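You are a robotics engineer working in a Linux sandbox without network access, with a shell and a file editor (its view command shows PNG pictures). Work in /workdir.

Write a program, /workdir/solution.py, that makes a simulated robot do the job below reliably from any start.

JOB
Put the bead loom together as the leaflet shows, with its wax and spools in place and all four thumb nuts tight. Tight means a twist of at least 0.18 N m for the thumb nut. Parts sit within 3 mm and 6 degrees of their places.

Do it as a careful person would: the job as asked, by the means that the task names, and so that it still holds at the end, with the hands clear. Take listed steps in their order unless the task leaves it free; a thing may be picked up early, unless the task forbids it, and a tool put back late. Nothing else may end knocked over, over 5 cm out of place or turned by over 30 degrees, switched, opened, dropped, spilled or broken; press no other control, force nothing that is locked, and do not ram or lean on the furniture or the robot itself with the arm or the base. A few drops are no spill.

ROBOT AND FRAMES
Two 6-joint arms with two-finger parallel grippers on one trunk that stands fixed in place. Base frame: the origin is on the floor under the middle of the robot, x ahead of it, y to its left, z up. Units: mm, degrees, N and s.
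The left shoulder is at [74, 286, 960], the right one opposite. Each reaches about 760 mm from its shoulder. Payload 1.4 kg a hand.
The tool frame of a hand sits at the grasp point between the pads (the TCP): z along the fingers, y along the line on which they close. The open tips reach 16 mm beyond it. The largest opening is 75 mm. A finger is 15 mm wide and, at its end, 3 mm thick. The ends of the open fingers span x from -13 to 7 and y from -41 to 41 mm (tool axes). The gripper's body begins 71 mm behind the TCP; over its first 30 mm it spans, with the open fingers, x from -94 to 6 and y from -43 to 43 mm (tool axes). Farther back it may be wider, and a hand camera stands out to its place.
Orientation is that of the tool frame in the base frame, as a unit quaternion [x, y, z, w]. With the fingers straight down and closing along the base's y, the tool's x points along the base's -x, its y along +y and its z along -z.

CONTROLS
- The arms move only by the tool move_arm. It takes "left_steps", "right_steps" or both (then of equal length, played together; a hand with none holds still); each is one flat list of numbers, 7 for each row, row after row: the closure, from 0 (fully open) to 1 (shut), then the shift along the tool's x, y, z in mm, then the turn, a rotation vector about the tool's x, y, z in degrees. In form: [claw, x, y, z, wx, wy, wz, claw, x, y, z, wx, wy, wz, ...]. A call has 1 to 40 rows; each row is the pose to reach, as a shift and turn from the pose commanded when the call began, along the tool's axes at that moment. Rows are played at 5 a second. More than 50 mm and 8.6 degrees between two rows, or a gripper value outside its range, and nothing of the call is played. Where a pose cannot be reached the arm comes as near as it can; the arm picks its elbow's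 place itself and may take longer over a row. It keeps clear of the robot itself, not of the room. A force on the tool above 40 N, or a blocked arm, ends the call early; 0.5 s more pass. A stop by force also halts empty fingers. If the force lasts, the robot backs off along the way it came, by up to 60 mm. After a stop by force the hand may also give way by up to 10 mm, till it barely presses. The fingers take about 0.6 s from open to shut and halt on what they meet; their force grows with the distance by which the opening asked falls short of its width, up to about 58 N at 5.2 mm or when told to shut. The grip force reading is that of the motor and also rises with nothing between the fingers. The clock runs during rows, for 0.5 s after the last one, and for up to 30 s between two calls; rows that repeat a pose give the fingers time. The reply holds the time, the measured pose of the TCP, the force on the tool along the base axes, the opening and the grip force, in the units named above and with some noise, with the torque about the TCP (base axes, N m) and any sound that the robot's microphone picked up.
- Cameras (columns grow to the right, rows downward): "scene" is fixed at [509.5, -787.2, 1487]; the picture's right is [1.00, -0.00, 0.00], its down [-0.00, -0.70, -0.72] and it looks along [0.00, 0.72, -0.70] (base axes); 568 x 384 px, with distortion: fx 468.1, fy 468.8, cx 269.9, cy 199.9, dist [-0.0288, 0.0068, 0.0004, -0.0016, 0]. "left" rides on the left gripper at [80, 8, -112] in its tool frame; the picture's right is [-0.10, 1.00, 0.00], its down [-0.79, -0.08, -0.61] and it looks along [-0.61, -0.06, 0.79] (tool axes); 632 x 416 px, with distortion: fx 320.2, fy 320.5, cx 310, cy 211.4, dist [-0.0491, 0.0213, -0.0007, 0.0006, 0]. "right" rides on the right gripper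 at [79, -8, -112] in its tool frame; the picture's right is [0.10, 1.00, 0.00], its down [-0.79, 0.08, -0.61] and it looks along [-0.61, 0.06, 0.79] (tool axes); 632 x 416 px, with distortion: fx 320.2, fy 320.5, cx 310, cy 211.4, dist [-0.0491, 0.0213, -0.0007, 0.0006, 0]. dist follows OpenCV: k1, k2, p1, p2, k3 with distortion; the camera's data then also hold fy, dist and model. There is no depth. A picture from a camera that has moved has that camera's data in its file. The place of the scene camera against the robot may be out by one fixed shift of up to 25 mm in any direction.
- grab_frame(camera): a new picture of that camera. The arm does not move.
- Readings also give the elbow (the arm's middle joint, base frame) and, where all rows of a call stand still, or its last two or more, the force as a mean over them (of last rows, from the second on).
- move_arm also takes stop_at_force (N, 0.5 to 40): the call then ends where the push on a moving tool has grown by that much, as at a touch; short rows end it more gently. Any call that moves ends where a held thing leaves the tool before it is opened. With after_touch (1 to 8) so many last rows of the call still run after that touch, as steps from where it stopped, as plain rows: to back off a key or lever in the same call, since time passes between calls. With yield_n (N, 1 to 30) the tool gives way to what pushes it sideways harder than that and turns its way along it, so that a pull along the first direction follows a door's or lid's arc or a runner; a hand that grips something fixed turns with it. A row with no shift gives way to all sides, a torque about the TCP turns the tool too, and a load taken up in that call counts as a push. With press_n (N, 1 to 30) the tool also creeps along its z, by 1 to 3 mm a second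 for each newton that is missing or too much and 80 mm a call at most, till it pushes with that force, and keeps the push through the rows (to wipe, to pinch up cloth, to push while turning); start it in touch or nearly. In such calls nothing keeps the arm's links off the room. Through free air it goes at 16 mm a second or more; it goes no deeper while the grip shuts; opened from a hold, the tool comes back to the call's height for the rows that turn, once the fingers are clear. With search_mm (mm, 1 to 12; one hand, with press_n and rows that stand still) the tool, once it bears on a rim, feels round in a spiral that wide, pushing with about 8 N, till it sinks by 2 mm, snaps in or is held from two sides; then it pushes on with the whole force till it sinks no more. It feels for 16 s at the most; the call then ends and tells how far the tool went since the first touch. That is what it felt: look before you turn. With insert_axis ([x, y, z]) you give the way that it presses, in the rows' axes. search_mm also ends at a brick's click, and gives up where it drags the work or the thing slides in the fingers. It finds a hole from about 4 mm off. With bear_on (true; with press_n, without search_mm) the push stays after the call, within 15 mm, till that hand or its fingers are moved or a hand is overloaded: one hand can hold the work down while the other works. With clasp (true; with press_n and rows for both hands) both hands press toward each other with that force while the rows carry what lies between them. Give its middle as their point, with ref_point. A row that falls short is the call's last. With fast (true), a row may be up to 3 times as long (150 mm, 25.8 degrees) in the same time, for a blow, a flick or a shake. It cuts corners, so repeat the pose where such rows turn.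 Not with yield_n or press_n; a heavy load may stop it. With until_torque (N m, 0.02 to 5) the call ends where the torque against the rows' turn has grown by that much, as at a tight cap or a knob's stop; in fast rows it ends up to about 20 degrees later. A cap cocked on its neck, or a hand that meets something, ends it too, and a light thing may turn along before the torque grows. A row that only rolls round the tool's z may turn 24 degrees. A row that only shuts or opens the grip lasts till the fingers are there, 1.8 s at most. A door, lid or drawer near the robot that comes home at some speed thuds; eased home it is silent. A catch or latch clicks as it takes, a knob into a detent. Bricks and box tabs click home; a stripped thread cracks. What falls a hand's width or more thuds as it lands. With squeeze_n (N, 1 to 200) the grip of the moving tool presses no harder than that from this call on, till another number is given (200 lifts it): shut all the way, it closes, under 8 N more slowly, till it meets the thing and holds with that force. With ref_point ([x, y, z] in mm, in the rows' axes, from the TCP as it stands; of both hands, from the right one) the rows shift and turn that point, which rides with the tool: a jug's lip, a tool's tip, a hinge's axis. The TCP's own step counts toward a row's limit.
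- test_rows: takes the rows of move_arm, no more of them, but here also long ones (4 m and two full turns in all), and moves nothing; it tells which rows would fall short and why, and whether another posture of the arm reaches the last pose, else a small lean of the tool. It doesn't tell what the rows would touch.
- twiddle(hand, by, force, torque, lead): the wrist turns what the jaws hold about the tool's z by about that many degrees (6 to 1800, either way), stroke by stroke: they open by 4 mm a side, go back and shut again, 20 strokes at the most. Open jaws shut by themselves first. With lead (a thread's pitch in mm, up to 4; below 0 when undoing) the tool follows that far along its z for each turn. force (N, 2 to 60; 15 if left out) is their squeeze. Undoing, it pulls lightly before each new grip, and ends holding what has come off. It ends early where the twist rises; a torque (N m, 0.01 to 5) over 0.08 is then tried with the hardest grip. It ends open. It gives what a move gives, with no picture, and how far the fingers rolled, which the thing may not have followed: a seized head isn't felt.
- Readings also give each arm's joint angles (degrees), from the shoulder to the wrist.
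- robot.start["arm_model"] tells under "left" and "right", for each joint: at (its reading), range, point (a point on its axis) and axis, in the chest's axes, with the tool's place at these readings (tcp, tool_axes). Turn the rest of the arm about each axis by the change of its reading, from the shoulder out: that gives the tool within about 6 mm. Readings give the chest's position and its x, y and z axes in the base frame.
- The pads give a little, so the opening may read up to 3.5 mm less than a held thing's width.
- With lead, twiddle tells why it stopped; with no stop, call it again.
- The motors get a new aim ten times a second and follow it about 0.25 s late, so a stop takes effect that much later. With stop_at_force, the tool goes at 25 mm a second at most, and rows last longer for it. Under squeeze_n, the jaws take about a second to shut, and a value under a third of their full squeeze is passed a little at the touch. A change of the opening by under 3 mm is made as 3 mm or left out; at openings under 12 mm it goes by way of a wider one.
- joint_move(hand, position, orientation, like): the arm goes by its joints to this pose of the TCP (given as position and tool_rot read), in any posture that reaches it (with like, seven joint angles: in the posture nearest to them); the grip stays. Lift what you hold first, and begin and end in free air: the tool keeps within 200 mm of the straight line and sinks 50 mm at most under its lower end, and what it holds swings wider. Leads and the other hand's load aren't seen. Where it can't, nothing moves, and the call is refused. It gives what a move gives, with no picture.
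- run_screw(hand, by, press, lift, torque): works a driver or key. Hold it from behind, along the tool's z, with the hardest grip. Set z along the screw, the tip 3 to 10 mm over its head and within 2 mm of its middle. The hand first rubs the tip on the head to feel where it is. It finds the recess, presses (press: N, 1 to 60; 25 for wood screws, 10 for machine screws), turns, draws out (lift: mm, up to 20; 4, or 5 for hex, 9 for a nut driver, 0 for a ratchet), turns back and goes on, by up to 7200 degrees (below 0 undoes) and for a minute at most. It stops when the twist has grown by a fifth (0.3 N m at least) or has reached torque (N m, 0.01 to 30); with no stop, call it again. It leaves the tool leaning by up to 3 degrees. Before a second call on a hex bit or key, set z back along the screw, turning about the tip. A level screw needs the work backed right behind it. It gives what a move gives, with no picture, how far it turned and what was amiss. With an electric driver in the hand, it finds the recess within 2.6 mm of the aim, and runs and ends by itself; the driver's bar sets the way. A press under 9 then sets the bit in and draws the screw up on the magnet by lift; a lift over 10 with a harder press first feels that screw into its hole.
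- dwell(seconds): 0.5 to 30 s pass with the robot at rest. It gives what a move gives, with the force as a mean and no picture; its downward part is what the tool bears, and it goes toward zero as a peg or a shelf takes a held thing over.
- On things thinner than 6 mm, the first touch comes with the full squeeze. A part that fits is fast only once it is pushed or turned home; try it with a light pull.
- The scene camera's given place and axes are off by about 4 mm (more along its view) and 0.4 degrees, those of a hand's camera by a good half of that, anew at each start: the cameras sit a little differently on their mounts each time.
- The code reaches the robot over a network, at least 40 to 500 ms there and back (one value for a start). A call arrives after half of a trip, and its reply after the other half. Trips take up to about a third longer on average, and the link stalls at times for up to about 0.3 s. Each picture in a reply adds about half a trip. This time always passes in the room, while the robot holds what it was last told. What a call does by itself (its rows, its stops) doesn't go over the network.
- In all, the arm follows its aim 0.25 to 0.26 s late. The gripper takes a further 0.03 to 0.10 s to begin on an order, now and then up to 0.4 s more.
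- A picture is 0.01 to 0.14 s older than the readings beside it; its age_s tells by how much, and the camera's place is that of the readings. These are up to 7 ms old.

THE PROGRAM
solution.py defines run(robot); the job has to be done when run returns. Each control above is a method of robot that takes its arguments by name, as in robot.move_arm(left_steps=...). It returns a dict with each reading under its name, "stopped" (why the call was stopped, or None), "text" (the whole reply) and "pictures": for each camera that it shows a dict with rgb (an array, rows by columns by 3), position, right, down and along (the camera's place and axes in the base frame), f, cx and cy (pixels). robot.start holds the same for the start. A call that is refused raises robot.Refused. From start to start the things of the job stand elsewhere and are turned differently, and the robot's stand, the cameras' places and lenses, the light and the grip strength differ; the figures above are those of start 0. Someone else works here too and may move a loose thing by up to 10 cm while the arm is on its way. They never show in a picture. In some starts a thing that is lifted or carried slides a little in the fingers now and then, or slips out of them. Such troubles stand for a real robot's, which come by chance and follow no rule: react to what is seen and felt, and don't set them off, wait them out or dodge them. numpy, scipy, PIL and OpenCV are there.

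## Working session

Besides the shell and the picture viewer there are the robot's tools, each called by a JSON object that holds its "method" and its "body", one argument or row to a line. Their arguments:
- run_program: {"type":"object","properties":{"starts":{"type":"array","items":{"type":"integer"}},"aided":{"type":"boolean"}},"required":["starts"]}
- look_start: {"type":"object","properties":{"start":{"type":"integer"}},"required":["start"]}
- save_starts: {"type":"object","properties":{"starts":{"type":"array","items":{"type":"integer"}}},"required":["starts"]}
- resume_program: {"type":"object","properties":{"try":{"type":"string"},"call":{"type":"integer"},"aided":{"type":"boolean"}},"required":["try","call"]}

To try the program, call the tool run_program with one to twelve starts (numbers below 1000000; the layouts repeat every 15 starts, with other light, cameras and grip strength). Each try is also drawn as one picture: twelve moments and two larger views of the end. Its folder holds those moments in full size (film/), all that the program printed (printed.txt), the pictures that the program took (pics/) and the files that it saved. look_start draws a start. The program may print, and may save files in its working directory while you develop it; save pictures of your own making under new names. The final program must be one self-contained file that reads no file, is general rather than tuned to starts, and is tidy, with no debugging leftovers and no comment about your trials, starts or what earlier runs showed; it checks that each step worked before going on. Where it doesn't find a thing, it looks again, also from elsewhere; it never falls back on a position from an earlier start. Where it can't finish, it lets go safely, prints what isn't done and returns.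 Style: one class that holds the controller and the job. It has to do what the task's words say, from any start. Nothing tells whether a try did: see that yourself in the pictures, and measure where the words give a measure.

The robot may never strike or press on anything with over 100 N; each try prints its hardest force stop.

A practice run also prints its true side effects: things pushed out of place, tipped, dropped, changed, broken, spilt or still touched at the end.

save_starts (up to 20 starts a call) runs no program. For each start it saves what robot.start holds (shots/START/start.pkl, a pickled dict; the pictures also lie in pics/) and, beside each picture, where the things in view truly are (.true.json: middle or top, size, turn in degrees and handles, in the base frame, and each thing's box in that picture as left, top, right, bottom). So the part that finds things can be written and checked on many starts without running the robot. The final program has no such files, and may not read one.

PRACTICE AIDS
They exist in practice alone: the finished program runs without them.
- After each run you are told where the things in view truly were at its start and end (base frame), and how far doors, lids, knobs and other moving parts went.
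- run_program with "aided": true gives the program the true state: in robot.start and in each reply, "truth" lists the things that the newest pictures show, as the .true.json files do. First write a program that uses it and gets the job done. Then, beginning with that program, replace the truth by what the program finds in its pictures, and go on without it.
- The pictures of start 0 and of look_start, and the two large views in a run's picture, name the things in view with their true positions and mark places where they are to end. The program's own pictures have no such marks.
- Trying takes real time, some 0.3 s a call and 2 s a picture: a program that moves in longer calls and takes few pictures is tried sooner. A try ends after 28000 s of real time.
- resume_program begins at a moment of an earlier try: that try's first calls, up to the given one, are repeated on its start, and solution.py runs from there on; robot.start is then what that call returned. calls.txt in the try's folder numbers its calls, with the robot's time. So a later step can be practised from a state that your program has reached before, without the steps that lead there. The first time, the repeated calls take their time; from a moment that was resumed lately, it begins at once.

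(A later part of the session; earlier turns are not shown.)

```bash
cd /workdir && cat src/40_filter.py
```

```text
# --------------------------------------------------------------------------------------- filter

COUNTS = dict(bed=1, leaflet=1, rest=1, side=2, comb=2, roller=2, spool=2, wax=1, nut=4)
SLOTS = dict(left=slice(0, 36), right=slice(36, 72), scene=slice(72, 78))
GROUND = np.array([[[x, y, TABLE] for y in range(-700, 701, 10)] for x in range(100, 801, 10)])


def on_table(millimetres, degrees):
    """The spread of a part that stands level."""
    return np.array([millimetres, millimetres, 0.15, 0.05, 0.05, degrees])


def new_world(start):
    """All that is believed: the arms' and cameras' errors, then six numbers for each part's pose."""
    spread = np.r_[ARM_SPREAD, ARM_SPREAD, 15, 15, 15, 0.4, 0.4, 0.4, np.zeros(6 * sum(COUNTS.values()))]
    world = Record(arms={hand: read_arm(start, hand) for hand in HANDS}, parts=[], read={}, opening={}, tints={},
                   unmounted=list(HANDS), bare=np.zeros(GROUND.shape[:2], bool),
                   mean=np.r_[ARM_ERRORS, ARM_ERRORS, np.zeros(len(spread) - 72)], cov=np.diag(spread ** 2))
    note_readings(world, start)
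    world.mounts = {hand: inverse(world.read[hand]) @ read_picture(start["pictures"][hand]).given for hand in HANDS}
    world.mounts["scene"] = read_picture(start["pictures"]["scene"]).given
    for kind, count in COUNTS.items():
        for _ in range(count):
            first = 78 + 6 * len(world.parts)
            world.parts.append(Record(kind=kind, model=SHAPES[kind], slot=slice(first, first + 6), parent=None,
                                      base=np.eye(4), known=False, seen=False, fit=None, misses=0, tight=False))
    world.bed, world.leaflet, world.rest = world.parts[:3]
    return world


def note_readings(world, reply):
    """Takes in the arms' readings; the farther an arm has moved, the less its remainder tells."""
    for hand in HANDS:
        read = pose(Rotation.from_quat(reply[hand + "_tool_rot"]).as_matrix(), reply[hand + "_position"])
        way = untwist(inverse(world.read.get(hand, read)) @ read)
        kept = np.exp(-np.linalg.norm(way[:3]) / 250 - np.linalg.norm(way[3:]) / 50)
        slot = np.arange(len(world.mean))[SLOTS[hand]][REMAINDER]
        world.mean[slot] *= kept
        world.cov[slot] *= kept
        world.cov[:, slot] *= kept
        world.cov[slot, slot] += (1 - kept ** 2) * ARM_SPREAD[REMAINDER] ** 2
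        world.read[hand], world.opening[hand] = read, reply[hand + "_grip_width"]


def where(world, thing, state=None):
    """The true pose of a part or of a hand's tool, as believed or for given states."""
    state = world.mean if state is None else state
    if thing is None:
        return np.eye(4)
    if isinstance(thing, str):
        return true_tool(world.arms[thing], state[..., SLOTS[thing]], world.read[thing])
    return where(world, thing.parent, state) @ thing.base @ twist(state[..., thing.slot])


def camera_pose(world, camera, state=None):
    errors = (world.mean if state is None else state)[..., SLOTS[camera]]
    if camera == "scene":
        return world.mounts[camera] @ twist(errors)
    return where(world, camera, state) @ world.mounts[camera] @ twist(errors[..., MOUNT])


def linearised(function, state):
    """A pose that depends on the state, and how it changes in its own axes (6 x n)."""
    poses = function(state + 0.001 * np.eye(len(state) + 1, len(state), -1))
    return poses[0], untwist(inverse(poses[0]) @ poses[1:]).T / 0.001


def set_part(world, part, parent, base, spread):
    """Believes anew that a part has this pose in its parent's frame."""
    part.parent, part.base, part.known, part.misses = parent, base, True, 0
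    world.mean[part.slot] = world.cov[part.slot] = world.cov[:, part.slot] = 0
    loosen(world, part, spread)


def loosen(world, part, spread):
    world.cov[part.slot, part.slot] += np.diag(np.square(spread))


def hand_over(world, part, parent):
    """From now on the part moves with another parent; what is known of its pose is kept."""
    base, rates = linearised(lambda state: inverse(where(world, parent, state)) @ where(world, part, state), world.mean)
    world.cov[part.slot] = rates @ world.cov
    world.cov[:, part.slot] = world.cov @ rates.T
    part.parent, part.base, world.mean[part.slot] = parent, base, 0


def absorb(world, relative, fit, limit=np.inf):
    """Updates the belief by a match, unless it surprises by more than the limit; tells whether it did."""
    state = world.mean
    for _ in range(3):
        predicted, rates = linearised(relative, state)
        miss = untwist(inverse(fit.pose) @ predicted) + rates @ (world.mean - state)
        spread = rates @ world.cov @ rates.T
        softened = np.linalg.inv(np.eye(6) + fit.curvature @ spread)
        pull = softened @ (fit.slope - fit.curvature @ miss)
        state = world.mean + world.cov @ rates.T @ pull
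    if pull @ spread @ pull > limit:
        return False
    world.mean = state
    world.cov = world.cov - world.cov @ rates.T @ softened @ fit.curvature @ rates @ world.cov
    world.cov = (world.cov + world.cov.T) / 2
    return True


def fit_fingers(world, view, hand):
    """Finds how the camera sits on its mount from where it sees its own fingers."""
    def relative(state):
        return inverse(world.mounts[hand] @ twist(state[..., SLOTS[hand]][..., MOUNT]))

    placed, rates = linearised(relative, world.mean)
    bare = Record(**{**vars(view), "blocked": np.zeros_like(view.blocked)})
    fit = match(bare, finger_shape(world.opening[hand]), placed, rates @ world.cov @ rates.T, [])
    return bool(fit and fit.support > 0.45 and absorb(world, relative, fit))


def prepare(world, picture, camera):
    """A picture with its colours sorted and the hands masked out."""
    view = read_picture(picture)
    view.camera = camera
    back = inverse(camera_pose(world, camera))
    for hand in HANDS:
        hulls = [carry(back @ where(world, hand), hull) for hull in hand_hulls(world.opening[hand])]
        view.blocked |= cv2.dilate(silhouette(view, hulls), np.ones((5, 5), np.uint8)) > 0
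    if camera not in world.tints:
        world.tints[camera] = table_tint(view, inverse(back))
    sort_colours(view, world.tints[camera])
    pixels = project(view, carry(back, GROUND.reshape(-1, 3)))
    seen = np.flatnonzero(in_sight(view, pixels))
    columns, rows = np.round(pixels[seen]).astype(int).T
    world.bare.flat[seen] |= view.colours["table"][rows, columns] > 0.9
    return view


def match_part(world, view, part, leeway):
    """Matches a part where it is believed to be, give or take the leeway."""
    def relative(state):
        return inverse(camera_pose(world, view.camera, state)) @ where(world, part, state)

    def box(model, at):
        pixels = project(view, carry(at, model.corners))
        return pixels.min(axis=0) - 15, pixels.max(axis=0) + 15

    placed, rates = linearised(relative, world.mean)
    back, (low, high), others = inverse(camera_pose(world, view.camera)), box(part.model, placed), []
    for other in world.parts:
        if other.known and other is not part:
            at = back @ where(world, other)
            first, last = box(other.model, at)
            if (first < high).all() and (last > low).all():
                others.append((other.model, at, part.parent not in HANDS and other.parent not in HANDS))
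    search = "edges" if part.parent in HANDS or part.parent is world.rest else "colours"
    return relative, match(view, part.model, placed, rates @ world.cov @ rates.T + np.diag(np.square(leeway)), others, search)


def follow_parts(world, view):
    """Matches all known parts that the view should show, the largest first."""
    def area(part):
        hulls = [carry(inverse(camera_pose(world, view.camera)) @ where(world, part), hull) for hull in part.model.hulls]
        return np.count_nonzero(silhouette(view, hulls) & ~view.blocked) if part.known else 0

    for size, part in sorted(((area(part), part) for part in world.parts), key=lambda item: -item[0]):
        part.seen, part.fit = False, None
        if size < 60:
            continue
        leeway = np.full(6, 1.0) if part.parent in HANDS else on_table(0.8, 0.5)
        relative, part.fit = match_part(world, view, part, leeway)
        if not part.fit:
            continue
        colours = colour_fit(view, part.model, part.fit.pose)
        if part.fit.support > 0.3 and colours.bare < 0.3:
            if not absorb(world, relative, part.fit, limit=16):
                loosen(world, part, 2 * leeway)
                absorb(world, relative, part.fit)
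            part.seen, part.misses = True, 0
        elif colours.seen > 0.5 and (colours.bare > 0.3 or part.fit.support < 0.2):
            part.misses += 1


def candidates(world, view, kind, taken):
    """Where the view shows a part of this kind standing on the table, outside the taken pixels."""
    model, found = SHAPES[kind], []
    for place in likely_places(view, camera_pose(world, view.camera), kind, taken):
        placed, rates = linearised(lambda state: inverse(camera_pose(world, view.camera, state)) @ place, world.mean)
        spread = rates @ world.cov @ rates.T + np.diag(on_table(3 + model.body[0] / 12, 5.0) ** 2)
        back = inverse(camera_pose(world, view.camera))
        others = [(part.model, back @ where(world, part), False) for part in world.parts if part.seen]
        fit = match(view, model, placed, spread, others, "colours")
        if fit:
            colours = colour_fit(view, model, fit.pose)
            whole = colours.seen > (0.55 if kind in ("bed", "leaflet") else 0.85)
            TRACE(view, kind, place, fit, colours)
            apart = colours.other > 0.55 if kind == "leaflet" else colours.other > 0.7 and colours.table > 0.35
            if whole and apart and fit.support > 0.5 and colours.own > 0.5 and colours.bare < 0.15:
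                found.append(Record(kind=kind, place=place, fit=fit, quality=fit.support + colours.score))
    return found


def discover(world, view, kinds):
    """Looks for parts that aren't known yet, or aren't where they were believed to be."""
    def taken():
        back = inverse(camera_pose(world, view.camera))
        hulls = [carry(back @ where(world, part), hull) for part in world.parts if part.seen for hull in part.model.hulls]
        return cv2.dilate(silhouette(view, hulls), np.ones((3, 3), np.uint8)) > 0

    def owner(find):
        free = [p for p in world.parts if p.kind == find.kind and not p.seen and p.parent not in HANDS]
        away = {id(p): np.linalg.norm(where(world, p)[:2, 3] - find.place[:2, 3]) for p in free if p.known}
        close = [p for p in free if p.known and away[id(p)] < 20 + p.model.body[1]]
        missed = [p for p in free if p.known and p.misses and away[id(p)] < 150]
        return min(close or missed or [p for p in free if not p.known], key=lambda p: away.get(id(p), 0), default=None)

    for group in (["bed"], ["leaflet"], ["rest"], ["side"], ["comb", "roller"], ["spool", "wax", "nut"]):
        if not any(p.kind in group and p.kind in kinds and not p.seen for p in world.parts):
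            continue
        finds = [find for kind in group if kind in kinds or kind != "roller" for find in candidates(world, view, kind, taken())]
        for find in sorted(finds, key=lambda find: -find.quality):
            covered = silhouette(view, [carry(find.fit.pose, hull) for hull in SHAPES[find.kind].hulls]) > 0
            part = owner(find)
            if part is None or taken()[covered].mean() > 0.4:
                continue
            if part.known and abs(wrap(heading(find.place) - heading(where(world, part)))) > 90 and find.kind != "leaflet":
                flip = turn(Z, 180.0)
                find.place, find.fit = find.place @ flip, turned_fit(find.fit, flip)
            set_part(world, part, None, find.place, on_table(40.0, 0.1 if part.model.round else 15.0))
            absorb(world, lambda state: inverse(camera_pose(world, view.camera, state)) @ where(world, part, state), find.fit)
            part.seen, part.fit = True, find.fit


def turned_fit(fit, rotation):
    """The same match for a symmetric part that is taken to stand the other way round."""
    axes = np.kron(np.eye(2), rotation[:3, :3])
    return Record(**{**vars(fit), "pose": fit.pose @ rotation, "curvature": axes.T @ fit.curvature @ axes, "slope": axes.T @ fit.slope})


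def TRACE(*a):
    pass
```

```bash
cd /workdir && cat src/50_planning.py
```

```text
# ------------------------------------------------------------------------------------- planning

CELL, MAP_CORNER, MAP_SHAPE = 2.0, np.array([-200.0, -1000.0]), (650, 1000)
MARGINS = (2.0, 4.0, 7.0, 14.0, 30.0)
RELAY_COST, STROKE_STEP, NUT_OPENING = 9.0, 4.0, 38.0
PLATFORM = box_corners([-100, -425, 0], [164, 425, 858])


def cells(points):
    index = np.round((points[..., :2] - MAP_CORNER) / CELL).astype(int)
    return np.clip(index[..., 0], 0, MAP_SHAPE[0] - 1), np.clip(index[..., 1], 0, MAP_SHAPE[1] - 1)


def height_maps(world, without=None):
    """How high a point has to stay over each spot to keep each margin from the robot and the parts that stand still."""
    hulls = [PLATFORM + np.mean([world.mean[SLOTS[hand]][BASE][:3] for hand in HANDS], axis=0)]
    for part in world.parts:
        if not part.known or part.parent in HANDS or part is without:
            continue
        at = where(world, part)
        if part.kind == "leaflet":
            slope = np.tan(np.radians(LEAFLET_SLOPE))
            hulls += [carry(at, box_corners([-215, y, 0], [215, 200, min((y + 3) * slope, 270)])) for y in range(0, 136, 4)]
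        else:
            hulls += [carry(at, hull) for hull in part.model.hulls]
    heights = np.zeros(MAP_SHAPE, np.float32)
    for hull in sorted(hulls, key=lambda hull: hull[:, 2].max()):
        outline = np.round((hull[:, 1::-1] - MAP_CORNER[::-1]) / CELL * 8).astype(np.int32)
        cv2.fillConvexPoly(heights, cv2.convexHull(outline), float(hull[:, 2].max()), shift=3)
    discs = [cv2.getStructuringElement(cv2.MORPH_ELLIPSE, (2 * int(margin / CELL) + 1,) * 2) for margin in MARGINS]
    return np.array([np.maximum(cv2.dilate(heights, disc) + 0.7 * margin, TABLE + 1) for disc, margin in zip(discs, MARGINS)])


def skin(low, high, spacing):
    """Points on the faces of a box."""
    axes = [np.linspace(a, b, 2 + int((b - a) / spacing)) for a, b in zip(low, high)]
    grid = np.stack(np.meshgrid(*axes), axis=-1).reshape(-1, 3)
    return grid[(np.isclose(grid, low) | np.isclose(grid, high)).any(axis=1)]


def hand_points(opening):
    """Points all over the fingers, the gripper's body, the wrist and the camera, in the tool frame."""
    points = [skin([-94, -44, -101], [6, 44, -71], 9), skin([72, -20, -130], [94, 20, -106], 12),
              skin([-10, -6, -135], [72, 6, -120], 12)]
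    points += [ring(np.array([-44.0, 0, z]), Z, 33, 16)[0] for z in range(-110, -240, -14)]
    for z in np.r_[16:-5:-4, -10:-72:-7]:
        back, thickness = (np.interp(-z, -FINGER[:, 0], FINGER[:, i]) for i in (1, 2))
        outline = skin([back, 0, -1], [FINGER_FRONT, thickness, 1], 7)
        outline = np.unique(outline * [1, 1, 0], axis=0) + [0, opening / 2, z]
        points += [outline, outline * [1, -1, 1]]
    return np.vstack(points)


def part_points(kind):
    corners = SHAPES[kind].corners
    return skin(corners.min(axis=0), corners.max(axis=0), 7)


def room(maps, poses, points):
    """For each pose, how many of the margins all the points keep."""
    kept = []
    for some in np.array_split(poses, 1 + len(poses) // 300):
        placed = carry(some, points)
        rows, columns = cells(placed)
        kept.append(sum((placed[..., 2] > layer[rows, columns]).all(axis=-1).astype(int) for layer in maps))
    return np.concatenate(kept)


def reading_for(world, hand, goals, rounds=3):
    """What the arm has to read for its tool to be truly at the goals."""
    reads = goals
    for _ in range(rounds):
        reads = reads @ inverse(true_tool(world.arms[hand], world.mean[SLOTS[hand]], reads)) @ goals
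    return reads


def effort(world, hand, maps, tools, points, lift):
    """How hard it is to come down by lift to each tool pose: infinite if out of reach or in the way of things."""
    arm, flat = world.arms[hand], tools.reshape(-1, 4, 4)
    costs = np.full(len(flat), np.inf)
    near = np.flatnonzero(joints_for(arm, flat)[1] > -25)
    if len(near):
        reads = reading_for(world, hand, flat[near], 1)
        slack = np.minimum(joints_for(arm, reads)[1], joints_for(arm, shift(lift * Z) @ reads)[1])
        near, slack = near[slack > 2], slack[slack > 2]
        if len(near):
            costs[near] = np.array([np.inf, 4, 1.2, 0.3, 0, 0])[room(maps, flat[near], points)] + 8 / slack
    return costs.reshape(tools.shape[:-2])


def grips_for(kind):
    """The ways to hold a part: tool poses in its frame, the points between the pads, costs, and its width there."""
    width, top, depth, offsets = {
        "wax": (32.0, 20.0, 11.5, {0: 0}), "spool": (27.0, 39.3, 20.0, {0: 0}), "nut": (26.0, NUT_HEIGHT, 11.0, {0: 0}),
        "side": (18.3, SIDE_HEIGHT, 24.0, {0: 1, 22: 0, -22: 0.2, 45: 2, -45: 2}),
        "comb": (22.0, COMB_HEIGHT, 8.8, {0: 0, 14: 0.2, -14: 0.2, 28: 1, -28: 1}),
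        "roller": (26.0, 13.0, 22.0, {0: 0, 10: 0.1, -10: 0.1, 20: 0.5, -20: 0.5})}[kind]
    poses, pads, costs = [], [], []
    for lean in (-20, -10, 0, 8, 14, 20, 26, 32, 38, 44, 50, 55):
        for offset, cost in offsets.items():
            pads.append([offset, 0, top - depth / 2])
            poses.append(shift([offset, 0, top - depth]) @ fingertips(lean, min(depth / 2, 8)))
            costs.append((lean / 35) ** 2 + cost)
    return Record(poses=np.array(poses), pads=np.array(pads), costs=np.array(costs), width=width)


def fingertips(lean, bite):
    """The leaning tool with its lowest point at height zero, and its pads over the origin that far from their tips."""
    tool = pointing(0, lean)
    sunk = carry(tool, [[FINGER_FRONT - 0.5, 0, 16], [-7, 0, 16]])[:, 2].min()
    return shift([-carry(tool, [-3, 0, 16 - bite])[0], 0, -sunk]) @ tool


def same_as(kind):
    """The turns that leave a part looking the same."""
    if SHAPES[kind].round:
        return turn(Z, np.arange(0, 360, 12.0))
    flips = turn(Z, [0.0, 180.0])
    return (flips[:, None] @ turn(X, np.arange(-40, 41, 10.0))).reshape(-1, 4, 4) if kind == "roller" else flips


def approaches(kind, width):
    """The ways to meet a part, as (turn, opening, cost): squarely, or askew so that the closing fingers set it straight."""
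    ways = [(np.eye(4), width + 18, 0.0)]
    for sign in (-1, 1):
        if kind == "side":
            ways += [(turn(X, sign * angle), width + 18 + angle / 2, (angle / 11) ** 2) for angle in (8, 16, 23, 30)]
        if kind == "comb":
            ways += [(turn(Z, sign * angle), min(width + 18 + 0.8 * angle, FULL_OPENING), angle / 8) for angle in (15, 30, 42, 52)]
    return ways


def taking(world, hand, kind, at, maps, maps_without):
    """For each grip on a part at this pose: the least cost to take it so, the tool's pose in its frame, the opening."""
    grips, alike = grips_for(kind), same_as(kind)[:, None]
    costs, tools, openings = [], [], []
    for askew, opening, cost in approaches(kind, grips.width):
        swung = alike @ shift(grips.pads) @ askew @ shift(-grips.pads)
        efforts = effort(world, hand, maps, at @ swung @ grips.poses, hand_points(opening), 25) + cost
        if cost:
            free = room(maps_without, (shift(6 * Z) @ at @ swung).reshape(-1, 4, 4), part_points(kind)).reshape(efforts.shape)
            efforts += np.array([8, 3, 1, 0, 0, 0])[free]
        costs += list(efforts)
        tools += list(swung @ grips.poses)
        openings += [opening] * len(alike)
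    best, each = np.argmin(costs, axis=0), np.arange(len(grips.poses))
    return Record(costs=np.array(costs)[best, each] + grips.costs, tools=np.array(tools)[best, each], openings=np.array(openings)[best])


def putting(world, hand, kind, at, maps, lift):
    """For each grip: the least cost to set a part down at this pose, and the tool's pose in that frame."""
    grips = grips_for(kind)
    tools = same_as(kind)[:, None] @ grips.poses
    efforts = effort(world, hand, maps, at @ tools, hand_points(grips.width + 7), lift)
    return Record(costs=efforts.min(axis=0), tools=tools[efforts.argmin(axis=0), np.arange(len(grips.poses))])


def strokes_for(world, maps, seat):
    """The hand and the longest clockwise run of tool poses, relative to a nut on this seat, with which to turn it."""
    angles, best = -np.arange(0, 720, STROKE_STEP), Record(worth=0, hand=None, tools=[])
    for hand in HANDS:
        for lean in (0, 10, 20, 28, 36, 44):
            tools = turn(Z, angles) @ shift((NUT_HEIGHT - 8.5) * Z) @ fingertips(lean, 4)
            fine = np.tile(effort(world, hand, maps, seat @ tools[:len(angles) // 2], hand_points(NUT_OPENING), 8) < 6.1, 2)
            for first in np.flatnonzero(fine[1:] & ~fine[:-1]) + 1:
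                run = tools[first:first + np.argmin(np.append(fine[first:], False))]
                if len(run) * (1 - lean / 100) > best.worth:
                    best = Record(worth=len(run) * (1 - lean / 100), hand=hand, tools=run)
    return best


def seats(kind):
    """Where parts of this kind belong, in the bed's frame."""
    both, sides_top = (-1, 1), BED_TOP + SIDE_HEIGHT
    return {"wax": [standing(0, 0, 0, BED_TOP)], "spool": [standing(i * PEG_X, 0, 0, BED_TOP) for i in both],
            "side": [standing(0, j * STUD_Y, 0, BED_TOP) for j in both],
            "roller": [standing(i * NOTCH_X, 0, 90, BED_TOP + NOTCH_FLOOR + AXLE_RADIUS) for i in both],
            "comb": [standing(i * STUD_X, 0, 90, sides_top) for i in both],
            "nut": [standing(i * STUD_X, j * STUD_Y, 0, sides_top + COMB_HEIGHT + NUT_TRAVEL) for i in both for j in both]}[kind]


# How far above its seat a part first meets what guides it there.
ENTRY = dict(wax=RING_TOP - BED_TOP, spool=PEG_TOP - BED_TOP, side=STUD_TOP - BED_TOP,
             roller=SIDE_HEIGHT - NOTCH_FLOOR + 8, comb=STUD_TOP - BED_TOP - SIDE_HEIGHT,
             nut=STUD_TOP - BED_TOP - SIDE_HEIGHT - COMB_HEIGHT - NUT_TRAVEL)


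def free_seats(world, kind):
    taken = [part.base[:2, 3] for part in world.parts if part.kind == kind and part.known and part.parent is world.bed]
    return [seat for seat in seats(kind) if all(np.linalg.norm(seat[:2, 3] - place) > 10 for place in taken)]


def free_spots(world, kind, maps, count):
    """Some poses for a part where the table has been seen bare and nothing stands near."""
    draws = np.random.default_rng(0)
    x, y, yaw = draws.uniform([230, -480, 0], [560, 480, 180], (1500, 3)).T
    spots = shift(np.c_[x, y, np.full(len(x), TABLE + RESTING_HEIGHT.get(kind, 0.0))]) @ turn(Z, yaw)
    index = np.round((carry(spots, SHAPES[kind].around[0])[..., :2] - GROUND[0, 0, :2]) / 10).astype(int)
    inner = cv2.erode(world.bare.astype(np.uint8), np.ones((5, 5), np.uint8), borderValue=0) > 0
    spots = spots[inner[np.maximum(index[..., 0], 0), index[..., 1]].all(axis=1)]
    return spots[np.argsort(-room(maps, shift(3 * Z) @ spots, part_points(kind)), kind="stable")[:count]] if len(spots) else spots


def cheapest_move(part, takes, puts, parent, place):
    """The best hand and grip, given the costs of both hands at both ends."""
    costs = np.array([takes[hand].costs + puts[hand].costs for hand in HANDS])
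    side, grip = np.unravel_index(np.argmin(costs), costs.shape)
    take, put, grips = takes[HANDS[side]], puts[HANDS[side]], grips_for(part.kind)
    return Record(cost=costs[side, grip], urgency=put.costs[grip], hand=HANDS[side], part=part, parent=parent, place=place,
                  take=take.tools[grip], opening=take.openings[grip], grip=grips.poses[grip], put=put.tools[grip],
                  width=grips.width, takes=takes, puts=puts)


def plan_move(world, kind):
    """The next move for a loose part of this kind: to a seat, or to a better spot if no grip serves at both ends."""
    maps, free, moves = height_maps(world), free_seats(world, kind), []
    puts = [{hand: putting(world, hand, kind, where(world, world.bed) @ seat, maps, ENTRY[kind] + 8) for hand in HANDS} for seat in free]
    for part in world.parts:
        if part.kind == kind and part.known and part.parent is not world.bed:
            without = height_maps(world, part)
            takes = {hand: taking(world, hand, kind, where(world, part), maps, without) for hand in HANDS}
            moves.append([cheapest_move(part, takes, put, world.bed, seat) for put, seat in zip(puts, free)])
    shares = [[row[seat] for row, seat in zip(moves, order)] for order in permutations(range(len(free)), len(moves))]
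    share = min(shares, key=lambda share: sum(min(move.cost, 3 * RELAY_COST) for move in share))
    move = min(share, key=lambda move: move.cost - 2 * min(move.urgency, RELAY_COST))
    if move.cost < RELAY_COST:
        return move
    options, without, grips = [move], height_maps(world, move.part), grips_for(kind)
    for spot in free_spots(world, kind, without, 40):
        downs = {hand: putting(world, hand, kind, spot, without, 25) for hand in HANDS}
        options.append(cheapest_move(move.part, move.takes, downs, None, spot))
        options[-1].cost += 4 + min((downs[hand].costs + grips.costs + move.puts[hand].costs).min() for hand in HANDS)
    return min(options, key=lambda option: option.cost)


def alike_tools(kind, in_hand):
    """The tool's poses in a place's frame that set a held part there."""
    alike = same_as(kind)
    if SHAPES[kind].round:
        alike = turn(Z, np.arange(0, 360, 2.0))
    elif kind == "roller":
        alike = (turn(Z, [0.0, 180.0])[:, None] @ turn(X, np.arange(-90, 90, 2.0))).reshape(-1, 4, 4)
    return alike @ inverse(in_hand)


def departure(kind, placed):
    """How far a part is from a place, given its pose in that place's frame: sideways, upwards and in degrees."""
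    axis = 2 if SHAPES[kind].round else 0
    angle = np.degrees(np.arccos(min(abs(placed[axis, axis]), 1.0)))
    return np.linalg.norm(placed[:2, 3]), placed[2, 3], angle if kind == "roller" else max(angle, tilt(placed))


def joint_path(arm, corners, step, turn_step):
    """Tool poses along straight lines in joint space, no farther apart than the steps."""
    path = []
    for first, last in zip(corners, corners[1:]):
        fine = forward(arm, np.linspace(first, last, 9))[0]
        ways = untwist(inverse(fine[:-1]) @ fine[1:])
        count = 8 * max(np.linalg.norm(ways[:, :3], axis=1).max() / step, np.linalg.norm(ways[:, 3:], axis=1).max() / turn_step)
        path.append(forward(arm, np.linspace(first, last, 2 + int(count))[1:])[0])
    return np.concatenate(path)


def route(world, hand, maps, points, start, goal):
    """The corners (joint angles) of a short and clear way between two poses as the arm reads them, or None."""
    arm, draws = world.arms[hand], np.random.default_rng(0)
    first, last = joints_for(arm, np.array([start, goal]))[0]
    ups = [np.array([0, -raised, 0, 0, 0, 0]) for raised in (0.0, 8.0, 18.0, 32.0)]
    ways = [[first, first + up, last + down, last] for up in ups for down in ups]
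    for _ in range(40):
        tuck = draws.normal([0, -20, 15, 0, 0, 0], [4, 12, 20, 15, 10, 10])
        ways.append([first, first + ups[1], first + tuck, last + tuck, last + ups[1], last])
    best, lowest = None, np.inf
    for number, corners in enumerate(ways):
        corners = [corner for corner, before in zip(corners, [None] + corners) if before is None or np.abs(corner - before).max() > 1e-6]
        if len(corners) < 2:
            return [first, last]
        if number >= len(ups) ** 2 and lowest < 60:
            break
        inner = np.array(corners[1:-1]).reshape(-1, 6)
        if ((inner < arm.limits[:, 0] + 2) | (inner > arm.limits[:, 1] - 2)).any():
            continue
        path = joint_path(arm, corners, 12.0, 4.0)
        if len(path) * 0.15 < lowest:
            kept = room(maps, true_tool(arm, world.mean[SLOTS[hand]], path), points)
            cost = len(path) * 0.15 + np.array([np.inf, 40, 12, 4, 1, 0])[kept].sum()
            if cost < lowest:
                best, lowest = corners, cost
    return best
```

```bash
cd /workdir && cat src/60_motion.py
```

```text
# ---------------------------------------------------------------------------------------- robot

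STEPS = ("wax", "spool", "side", "roller", "comb", "nut")
SQUEEZE = dict(wax=18.0, spool=22.0, side=50.0, roller=35.0, comb=40.0, nut=30.0)
NUT_SQUEEZE, NUT_TORQUE = 48.0, 0.24
# A dying shake of the joints, which leaves each in the middle of its friction.
SHAKE = np.outer([1, -0.8, 0.6, -0.45, 0.3, -0.15, 0], [0.5, 0.5, -0.6, 1, 1, 1])
# How a part may slide between the pads from one look to the next.
SLIDE = np.array([1.0, 0.15, 1.0, 0.3, 1.5, 0.3])


class Setback(Exception):
    """A step didn't go as planned; it may be tried again."""


class LoomBuilder:
    """Holds the controller and the job."""

    def __init__(self, robot):
        self.robot, self.reply = robot, robot.start
        self.world = new_world(robot.start)
        self.aims = dict(self.world.read)
        self.openings = dict.fromkeys(HANDS, FULL_OPENING)

    # ------------------------------------------------------------------------------------ moving

    def play(self, hand, aims, openings=None, **options):
        """Moves through poses as the arm reads them; tells whether it came through without a stop."""
        aims = np.array(aims).reshape(-1, 4, 4)
        openings = np.broadcast_to(self.openings[hand] if openings is None else openings, len(aims))
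        while len(aims):
            rows = np.c_[1 - openings / FULL_OPENING, untwist(inverse(self.aims[hand]) @ aims)][:40]
            count = np.argmax(np.append(np.linalg.norm(rows[:, 4:], axis=1) > 165, True))
            self.reply = self.robot.move_arm(**{hand + "_steps": rows[:count].ravel().tolist()}, **options)
            note_readings(self.world, self.reply)
            self.aims[hand], self.openings[hand] = aims[count - 1], openings[count - 1]
            if self.reply["stopped"] or "out of reach" in self.reply["text"]:
                self.aims[hand] = self.world.read[hand]
                return False
            aims, openings = aims[count:], openings[count:]
        return True

    def grip(self, hand, opening, **options):
        self.play(hand, [self.aims[hand]] * 2, opening, **options)

    def held(self, hand):
        return next((part for part in self.world.parts if part.known and part.parent == hand), None)

    def travel(self, hand, goal, opening=None):
        """Takes the tool through free air to a true pose."""
        world, load = self.world, self.held(hand)
        opening = self.openings[hand] if opening is None else opening
        points = hand_points(max(opening, world.opening[hand]))
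        if load:
            points = np.vstack([points, carry(inverse(where(world, hand)) @ where(world, load), part_points(load.kind))])
        corners = route(world, hand, height_maps(world), points, self.aims[hand], reading_for(world, hand, goal))
        if corners is None:
            raise Setback("there is no clear way for the hand")
        legs = [joint_path(world.arms[hand], leg, 42.0, 8.0) for leg in zip(corners, corners[1:])]
        if not self.play(hand, np.concatenate([np.concatenate([leg, leg[-1:]]) for leg in legs])[:-1], opening):
            raise Setback("the arm was stopped on its way")

    def slide(self, hand, goal, step=12.0, shake=0.0):
        """Takes the tool straight to a true pose, and shakes it there if asked."""
        arm, aims = self.world.arms[hand], blend(self.aims[hand], reading_for(self.world, hand, goal), step)
        if shake:
            aims = np.concatenate([aims, forward(arm, joints_for(arm, aims[-1])[0] + shake * SHAKE)[0]])
        if not self.play(hand, aims):
            raise Setback("the arm was stopped")

    def settle(self, hand, goal):
        """Brings the tool to rest at a true pose in free air; what it then lacks is made up for from here on."""
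        for _ in range(3):
            self.slide(hand, goal, shake=1.0)
            miss = untwist(inverse(self.aims[hand]) @ self.world.read[hand])
            if np.linalg.norm(miss[:3]) < 2.0 and np.linalg.norm(miss[3:]) < 0.8:
                return
            self.aims[hand] = self.world.read[hand]

    def reach(self, hand, goal):
        """Takes the tool straight to a true pose among the parts, and closes up what friction held back."""
        self.slide(hand, goal, 8.0)
        for _ in range(2):
            miss = goal[:3, 3] - where(self.world, hand)[:3, 3]
            if np.linalg.norm(miss) > 1.3:
                self.play(hand, [shift(np.clip(miss, -6, 6)) @ self.aims[hand]] * 2)

    def above(self, hand, goal, height):
        """The pose that far over the goal, or as far as the arm can."""
        raised = shift(np.linspace(height, 0, 12)[:, None] * Z) @ goal
        return raised[np.argmax(np.append(joints_for(self.world.arms[hand], reading_for(self.world, hand, raised))[1][:-1] > 1.5, True))]

    def stance(self, hand, swivel, radius, height, lean):
        """A pose over the table, swivelled outwards from straight ahead; it leans more if the wrist needs that."""
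        arm, yaw = self.world.arms[hand], swivel if hand == "left" else -swivel
        tools = standing(*arm.base[:2], yaw, height) @ shift(radius * X) @ pointing(0, lean + np.arange(0, 60, 2.0))
        return tools[np.argmax(joints_for(arm, reading_for(self.world, hand, tools))[1] > 3)]

    def park(self, hand):
        goal = self.stance(hand, 45, 250, 1000, 0)
        if np.linalg.norm(goal[:3, 3] - where(self.world, hand)[:3, 3]) > 40:
            self.travel(hand, goal)

    def make_way_for(self, hand):
        self.park(HANDS[1 - HANDS.index(hand)])

    # ------------------------------------------------------------------------------------ seeing

    def look(self, camera, kinds=(), picture=None):
        """Takes a picture, follows the known parts in it and looks for missed ones and those of the given kinds."""
        world = self.world
        view = prepare(world, picture or self.robot.grab_frame(camera=camera)["pictures"][camera], camera)
        if camera in world.unmounted and not self.held(camera) and fit_fingers(world, view, camera):
            world.unmounted.remove(camera)
        follow_parts(world, view)
        kinds = {*kinds, *(part.kind for part in world.parts if part.known and part.parent is None and part.fit and part.misses)}
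        discover(world, view, [kind for kind in kinds if camera != "scene" or not SHAPES[kind].round])
        return view

    def glance(self, hand, swivel, radius, height, kinds):
        self.make_way_for(hand)
        self.travel(hand, self.stance(hand, swivel, radius, height, -4), 8.0)
        self.look(hand, kinds)

    def survey(self):
        """Finds the parts, first in the start's pictures and then from over the table."""
        world, kinds = self.world, [kind for kind in COUNTS if kind != "roller"]
        for camera in ("scene", *HANDS):
            self.look(camera, kinds, self.robot.start["pictures"][camera])
        for hand, swivels in (("left", (-45, -15, 20)), ("right", (35, 0, -40))):
            for swivel in swivels:
                self.glance(hand, swivel, 290, 975, kinds)
        for kind in ("bed", "rest"):
            self.search(kind, lambda: getattr(world, kind).known)
        for roller, side in zip([part for part in world.parts if part.kind == "roller"], (-1, 1)):
            set_part(world, roller, world.rest, shift([0, side * REST_AXLE_X, REST_AXLE_HEIGHT]), [3, 0.7, 0.5, 0, 0.3, 0.5])

    def search(self, kind, found):
        """Looks for a kind of part from one place after another, nearest to where one was lost first."""
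        world = self.world
        stances = [(hand, swivel, radius, height) for hand in HANDS for swivel in (-55, -25, 5, 35, 65)
                   for radius, height in ((215, 950), (380, 930))]
        lost = [where(world, part)[:3, 3] for part in world.parts if part.kind == kind and not part.known and part.misses]
        if lost:
            stances.sort(key=lambda s: np.linalg.norm(self.stance(s[0], s[1], s[2] + 90, TABLE, 0)[:3, 3] - lost[0]))
        for stance in stances:
            if found():
                return
            try:
                self.glance(*stance, [kind])
            except Setback:
                continue
        if not found():
            raise Setback(f"a {kind} can't be found")

    def lose(self, part):
        """Gives up the belief in where a part is."""
        set_part(self.world, part, None, where(self.world, part), np.zeros(6))
        part.known, part.misses = False, 1

    def watch_load(self, move):
        """Makes sure that the part is still in the hand, and measures how it sits there."""
        if abs(self.world.opening[move.hand] - move.width) > 6:
            self.lose(move.part)
            raise Setback(f"the {move.part.kind} isn't in the hand")
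        for doubt in (1, 5):
            loosen(self.world, move.part, doubt * SLIDE)
            self.look(move.hand)
            if move.part.seen and move.part.fit.support > 0.42:
                return

    # --------------------------------------------------------------------------- taking and placing

    def take(self, move):
        """Grips the part and lifts it clear."""
        world, hand, part = self.world, move.hand, move.part
        planned, clear = where(world, part) @ move.take, max(part.model.body[3], 14.0)
        self.make_way_for(hand)
        self.travel(hand, self.above(hand, planned, clear + 45), move.opening)
        for height in (clear + 8, None):
            loosen(world, part, on_table(2.0, 0.1 if part.model.round else 1.5))
            self.look(hand, [part.kind] if part.parent is None else [])
            if not part.seen:
                self.lose(part)
                raise Setback(f"the {part.kind} isn't where it was")
            goal = where(world, part) @ move.take
            change = untwist(inverse(planned) @ goal)
            if np.linalg.norm(change[:3]) > 15 or np.linalg.norm(change[3:]) > 8:
                raise Setback(f"the {part.kind} stands elsewhere")
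            if height:
                self.settle(hand, self.above(hand, goal, height))
        self.reach(hand, goal)
        miss = untwist(inverse(where(world, hand)) @ goal) * [1, 0, 1, 0, 1, 0]
        self.grip(hand, 0.0, squeeze_n=SQUEEZE[part.kind])
        askew = abs(move.take[0, 1]) if part.kind == "comb" else 0.0
        set_part(world, part, hand, twist(miss) @ inverse(move.grip), [1.0 + 10 * askew, 0.5, 1.0, 1.5, 1.0, 1.0])
        self.slide(hand, self.above(hand, where(world, hand), clear + 30), 10.0)
        self.watch_load(move)

    def tool_for(self, move, height=0.0):
        """The tool's pose that holds the part, as it now sits in the hand, this far over its place."""
        world = self.world
        tools = alike_tools(move.part.kind, inverse(where(world, move.hand)) @ where(world, move.part))
        tool = tools[np.argmax(np.einsum("nij,ij->n", tools[:, :3, :3], move.put[:3, :3]))]
        return shift(height * Z) @ where(world, move.parent) @ move.place @ tool

    def departure(self, move):
        return departure(move.part.kind, inverse(where(self.world, move.parent) @ move.place) @ where(self.world, move.part))

    def bring(self, move):
        """Carries the part over its place and lowers it all the way."""
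        world, hand = self.world, move.hand
        entry = ENTRY[move.part.kind] if move.parent else 0.0
        self.travel(hand, self.above(hand, self.tool_for(move), entry + 28))
        for _ in range(4):
            loosen(world, world.bed, on_table(1.0, 0.3))
            self.watch_load(move)
            for _ in range(3):
                self.settle(hand, self.above(hand, self.tool_for(move), entry + 8))
                self.watch_load(move)
                if self.departure(move)[0] < 1.3:
                    break
            if self.lower(move, entry):
                return
            self.slide(hand, self.above(hand, where(world, hand), entry + 20 - self.departure(move)[1]), 6.0)
        raise Setback(f"the {move.part.kind} doesn't go into its place")

    def lower(self, move, entry):
        """Lets the part down gently, shaking it where it catches; tells whether it came home."""
        hand, levels = move.hand, [height for height in (entry - 8, entry / 2) if height > 3] + [-3.0]
        self.slide(hand, self.tool_for(move, entry + 2), 3.0)
        for height in levels:
            for shake, deeper in ((0.0, 0.0), (0.7, 1.0), (1.2, 3.0), (1.8, 5.0), (None, None)):
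                if shake is None:
                    return False
                self.slide(hand, self.tool_for(move, height - deeper), 3.0, shake)
                if self.departure(move)[1] < max(height + 4.5, 1.5):
                    break
            loosen(self.world, self.world.bed, on_table(0.5, 0.2))
            self.watch_load(move)
        sideways, upwards, angle = self.departure(move)
        return move.parent is None or (sideways < 3 and upwards < 2.5 and angle < 5)

    def release(self, move):
        """Lets go, backs off and checks that the part sits where it should."""
        world, hand, part = self.world, move.hand, move.part
        self.grip(hand, move.width + 9)
        hand_over(world, part, move.parent)
        loosen(world, part, np.ones(6))
        loosen(world, world.bed, on_table(1.0, 0.5))
        self.slide(hand, self.above(hand, where(world, hand), max(part.model.body[3], 14.0) + 25), 12.0)
        self.look(hand)
        if move.parent is None:
            return
        sideways, upwards, angle = self.departure(move)
        if not part.seen or sideways > 2.8 or upwards > 2.5 or angle > 5.5:
            hand_over(world, part, None)
            raise Setback(f"the {part.kind} doesn't sit in its place")
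        set_part(world, part, world.bed, move.place, [0.8, 0.8, 0.4, 0.2, 0.2, 0.2])

    def set_aside(self, hand):
        """Puts what the hand holds on a free spot of the table."""
        world, part = self.world, self.held(hand)
        width, maps = grips_for(part.kind).width, height_maps(world)
        tools = alike_tools(part.kind, inverse(where(world, hand)) @ where(world, part))
        tools, spots = tools[::1 + len(tools) // 24], free_spots(world, part.kind, maps, 40)
        costs = effort(world, hand, maps, spots[:, None] @ tools, hand_points(width + 9), 25)
        if not np.isfinite(costs).any():
            raise Setback(f"there is no free spot for the {part.kind}")
        spot, tool = np.unravel_index(np.argmin(costs), costs.shape)
        move = Record(hand=hand, part=part, parent=None, place=spots[spot], put=tools[tool], width=width)
        self.bring(move)
        self.release(move)

    def recover(self):
        """After a setback: raises the hands and empties them."""
        world = self.world
        for hand in HANDS:
            load = self.held(hand)
            if load and abs(world.opening[hand] - grips_for(load.kind).width) > 6:
                self.lose(load)
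            if not self.held(hand) and self.openings[hand] == 0:
                self.grip(hand, min(world.opening[hand] + 12, FULL_OPENING))
            tool = where(world, hand)
            if tool[2, 3] < TABLE + 150:
                self.settle(hand, self.above(hand, tool, TABLE + 160 - tool[2, 3]))
            if self.held(hand):
                self.set_aside(hand)

    # ---------------------------------------------------------------------------------- thumb nuts

    def tighten(self, nut):
        """Runs a nut down its stud, stroke by stroke, till the twist stops the hand twice running."""
        world = self.world
        plan = strokes_for(world, height_maps(world, nut), where(world, nut))
        hand, stops = plan.hand, 0
        if len(plan.tools) * STROKE_STEP < 40:
            raise Setback("a nut can't be reached for turning")
        self.make_way_for(hand)
        self.travel(hand, self.above(hand, where(world, nut) @ plan.tools[0], 30), NUT_OPENING)
        self.look(hand)
        self.settle(hand, self.above(hand, where(world, nut) @ plan.tools[0], 14))
        for _ in range(4 + int(1.5 * 360 * NUT_TRAVEL / NUT_PITCH / (len(plan.tools) * STROKE_STEP))):
            loosen(world, world.bed, on_table(0.7, 0.4))
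            loosen(world, nut, [0, 0, 0.4, 0, 0, 0])
            self.look(hand)
            tools = where(world, nut) @ plan.tools
            self.reach(hand, tools[0])
            self.grip(hand, 0.0, squeeze_n=NUT_SQUEEZE)
            if abs(world.opening[hand] - grips_for("nut").width) > 4:
                raise Setback("the hand missed a nut")
            rows = reading_for(world, hand, shift(-2 * Z) @ tools[2::2] if stops else shift(-2 * Z) @ tools[3::3])
            free = self.play(hand, rows, until_torque=NUT_TORQUE, fast=not stops)
            done = 1 + np.argmax(np.einsum("nij,ij->n", tools[:, :3, :3], where(world, hand)[:3, :3]))
            self.grip(hand, NUT_OPENING)
            stops = 0 if free else stops + 1
            height = where(world, nut)[2, 3] - (where(world, world.bed) @ seats("nut")[0])[2, 3] + NUT_TRAVEL
            nut.base = nut.base @ shift(-min(max(height, 0), done * STROKE_STEP / 360 * NUT_PITCH) * Z)
            if not free:
                self.settle(hand, tools[done - 1])
            if stops >= 2 and done * STROKE_STEP < 50 and height < 2:
                nut.tight = True
                break
            back = np.concatenate([tools[done - 1::-5], tools[:1]])
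            self.play(hand, reading_for(world, hand, back), fast=True)
        self.slide(hand, self.above(hand, where(world, hand), 35))
        if not nut.tight:
            raise Setback("a nut doesn't come tight")

    # ------------------------------------------------------------------------------------ the job

    def advance(self, kind):
        """Does the next thing for this step of the leaflet; tells whether there was any."""
        world = self.world
        parts = [part for part in world.parts if part.kind == kind]
        slack = [part for part in parts if kind == "nut" and part.parent is world.bed and not part.tight]
        if slack:
            self.tighten(slack[0])
        elif free_seats(world, kind):
            self.search(kind, lambda: any(part.known and part.parent is not world.bed for part in parts))
            move = plan_move(world, kind)
            if not np.isfinite(move.cost):
                raise Setback(f"a {kind} can't be reached")
            self.take(move)
            self.bring(move)
            self.release(move)
        else:
            return False
        return True

    def complete(self, kind):
        """Works at one step of the leaflet till it is done, or has gone wrong too often."""
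        setbacks, troubled = 0, False
        while True:
            try:
                if troubled:
                    self.recover()
                troubled = False
                if not self.advance(kind):
                    return
            except (Setback, self.robot.Refused) as setback:
                setbacks, troubled = setbacks + 1, True
                print(f"Setback: {setback}.")
                if setbacks > 4 + 2 * COUNTS[kind]:
                    raise

    def undone(self):
        """What is still missing from the loom."""
        world = self.world
        missing = [f"{len(free_seats(world, kind))} x {kind} not in place" for kind in STEPS if free_seats(world, kind)]
        slack = sum(part.kind == "nut" and not part.tight for part in world.parts)
        return missing + [f"{slack} x nut not tight"] * (slack > 0)

    def build(self):
        try:
            self.survey()
            for kind in STEPS:
                self.complete(kind)
        except (Setback, self.robot.Refused) as setback:
            print(f"Giving up: {setback}.")
        for action in (self.recover, lambda: self.park("left"), lambda: self.park("right")):
            try:
                action()
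            except (Setback, self.robot.Refused) as setback:
                print(f"While withdrawing: {setback}.")
        print("Not done: " + "; ".join(self.undone()) + "." if self.undone() else "The loom is assembled.")


def run(robot):
    LoomBuilder(robot).build()
```

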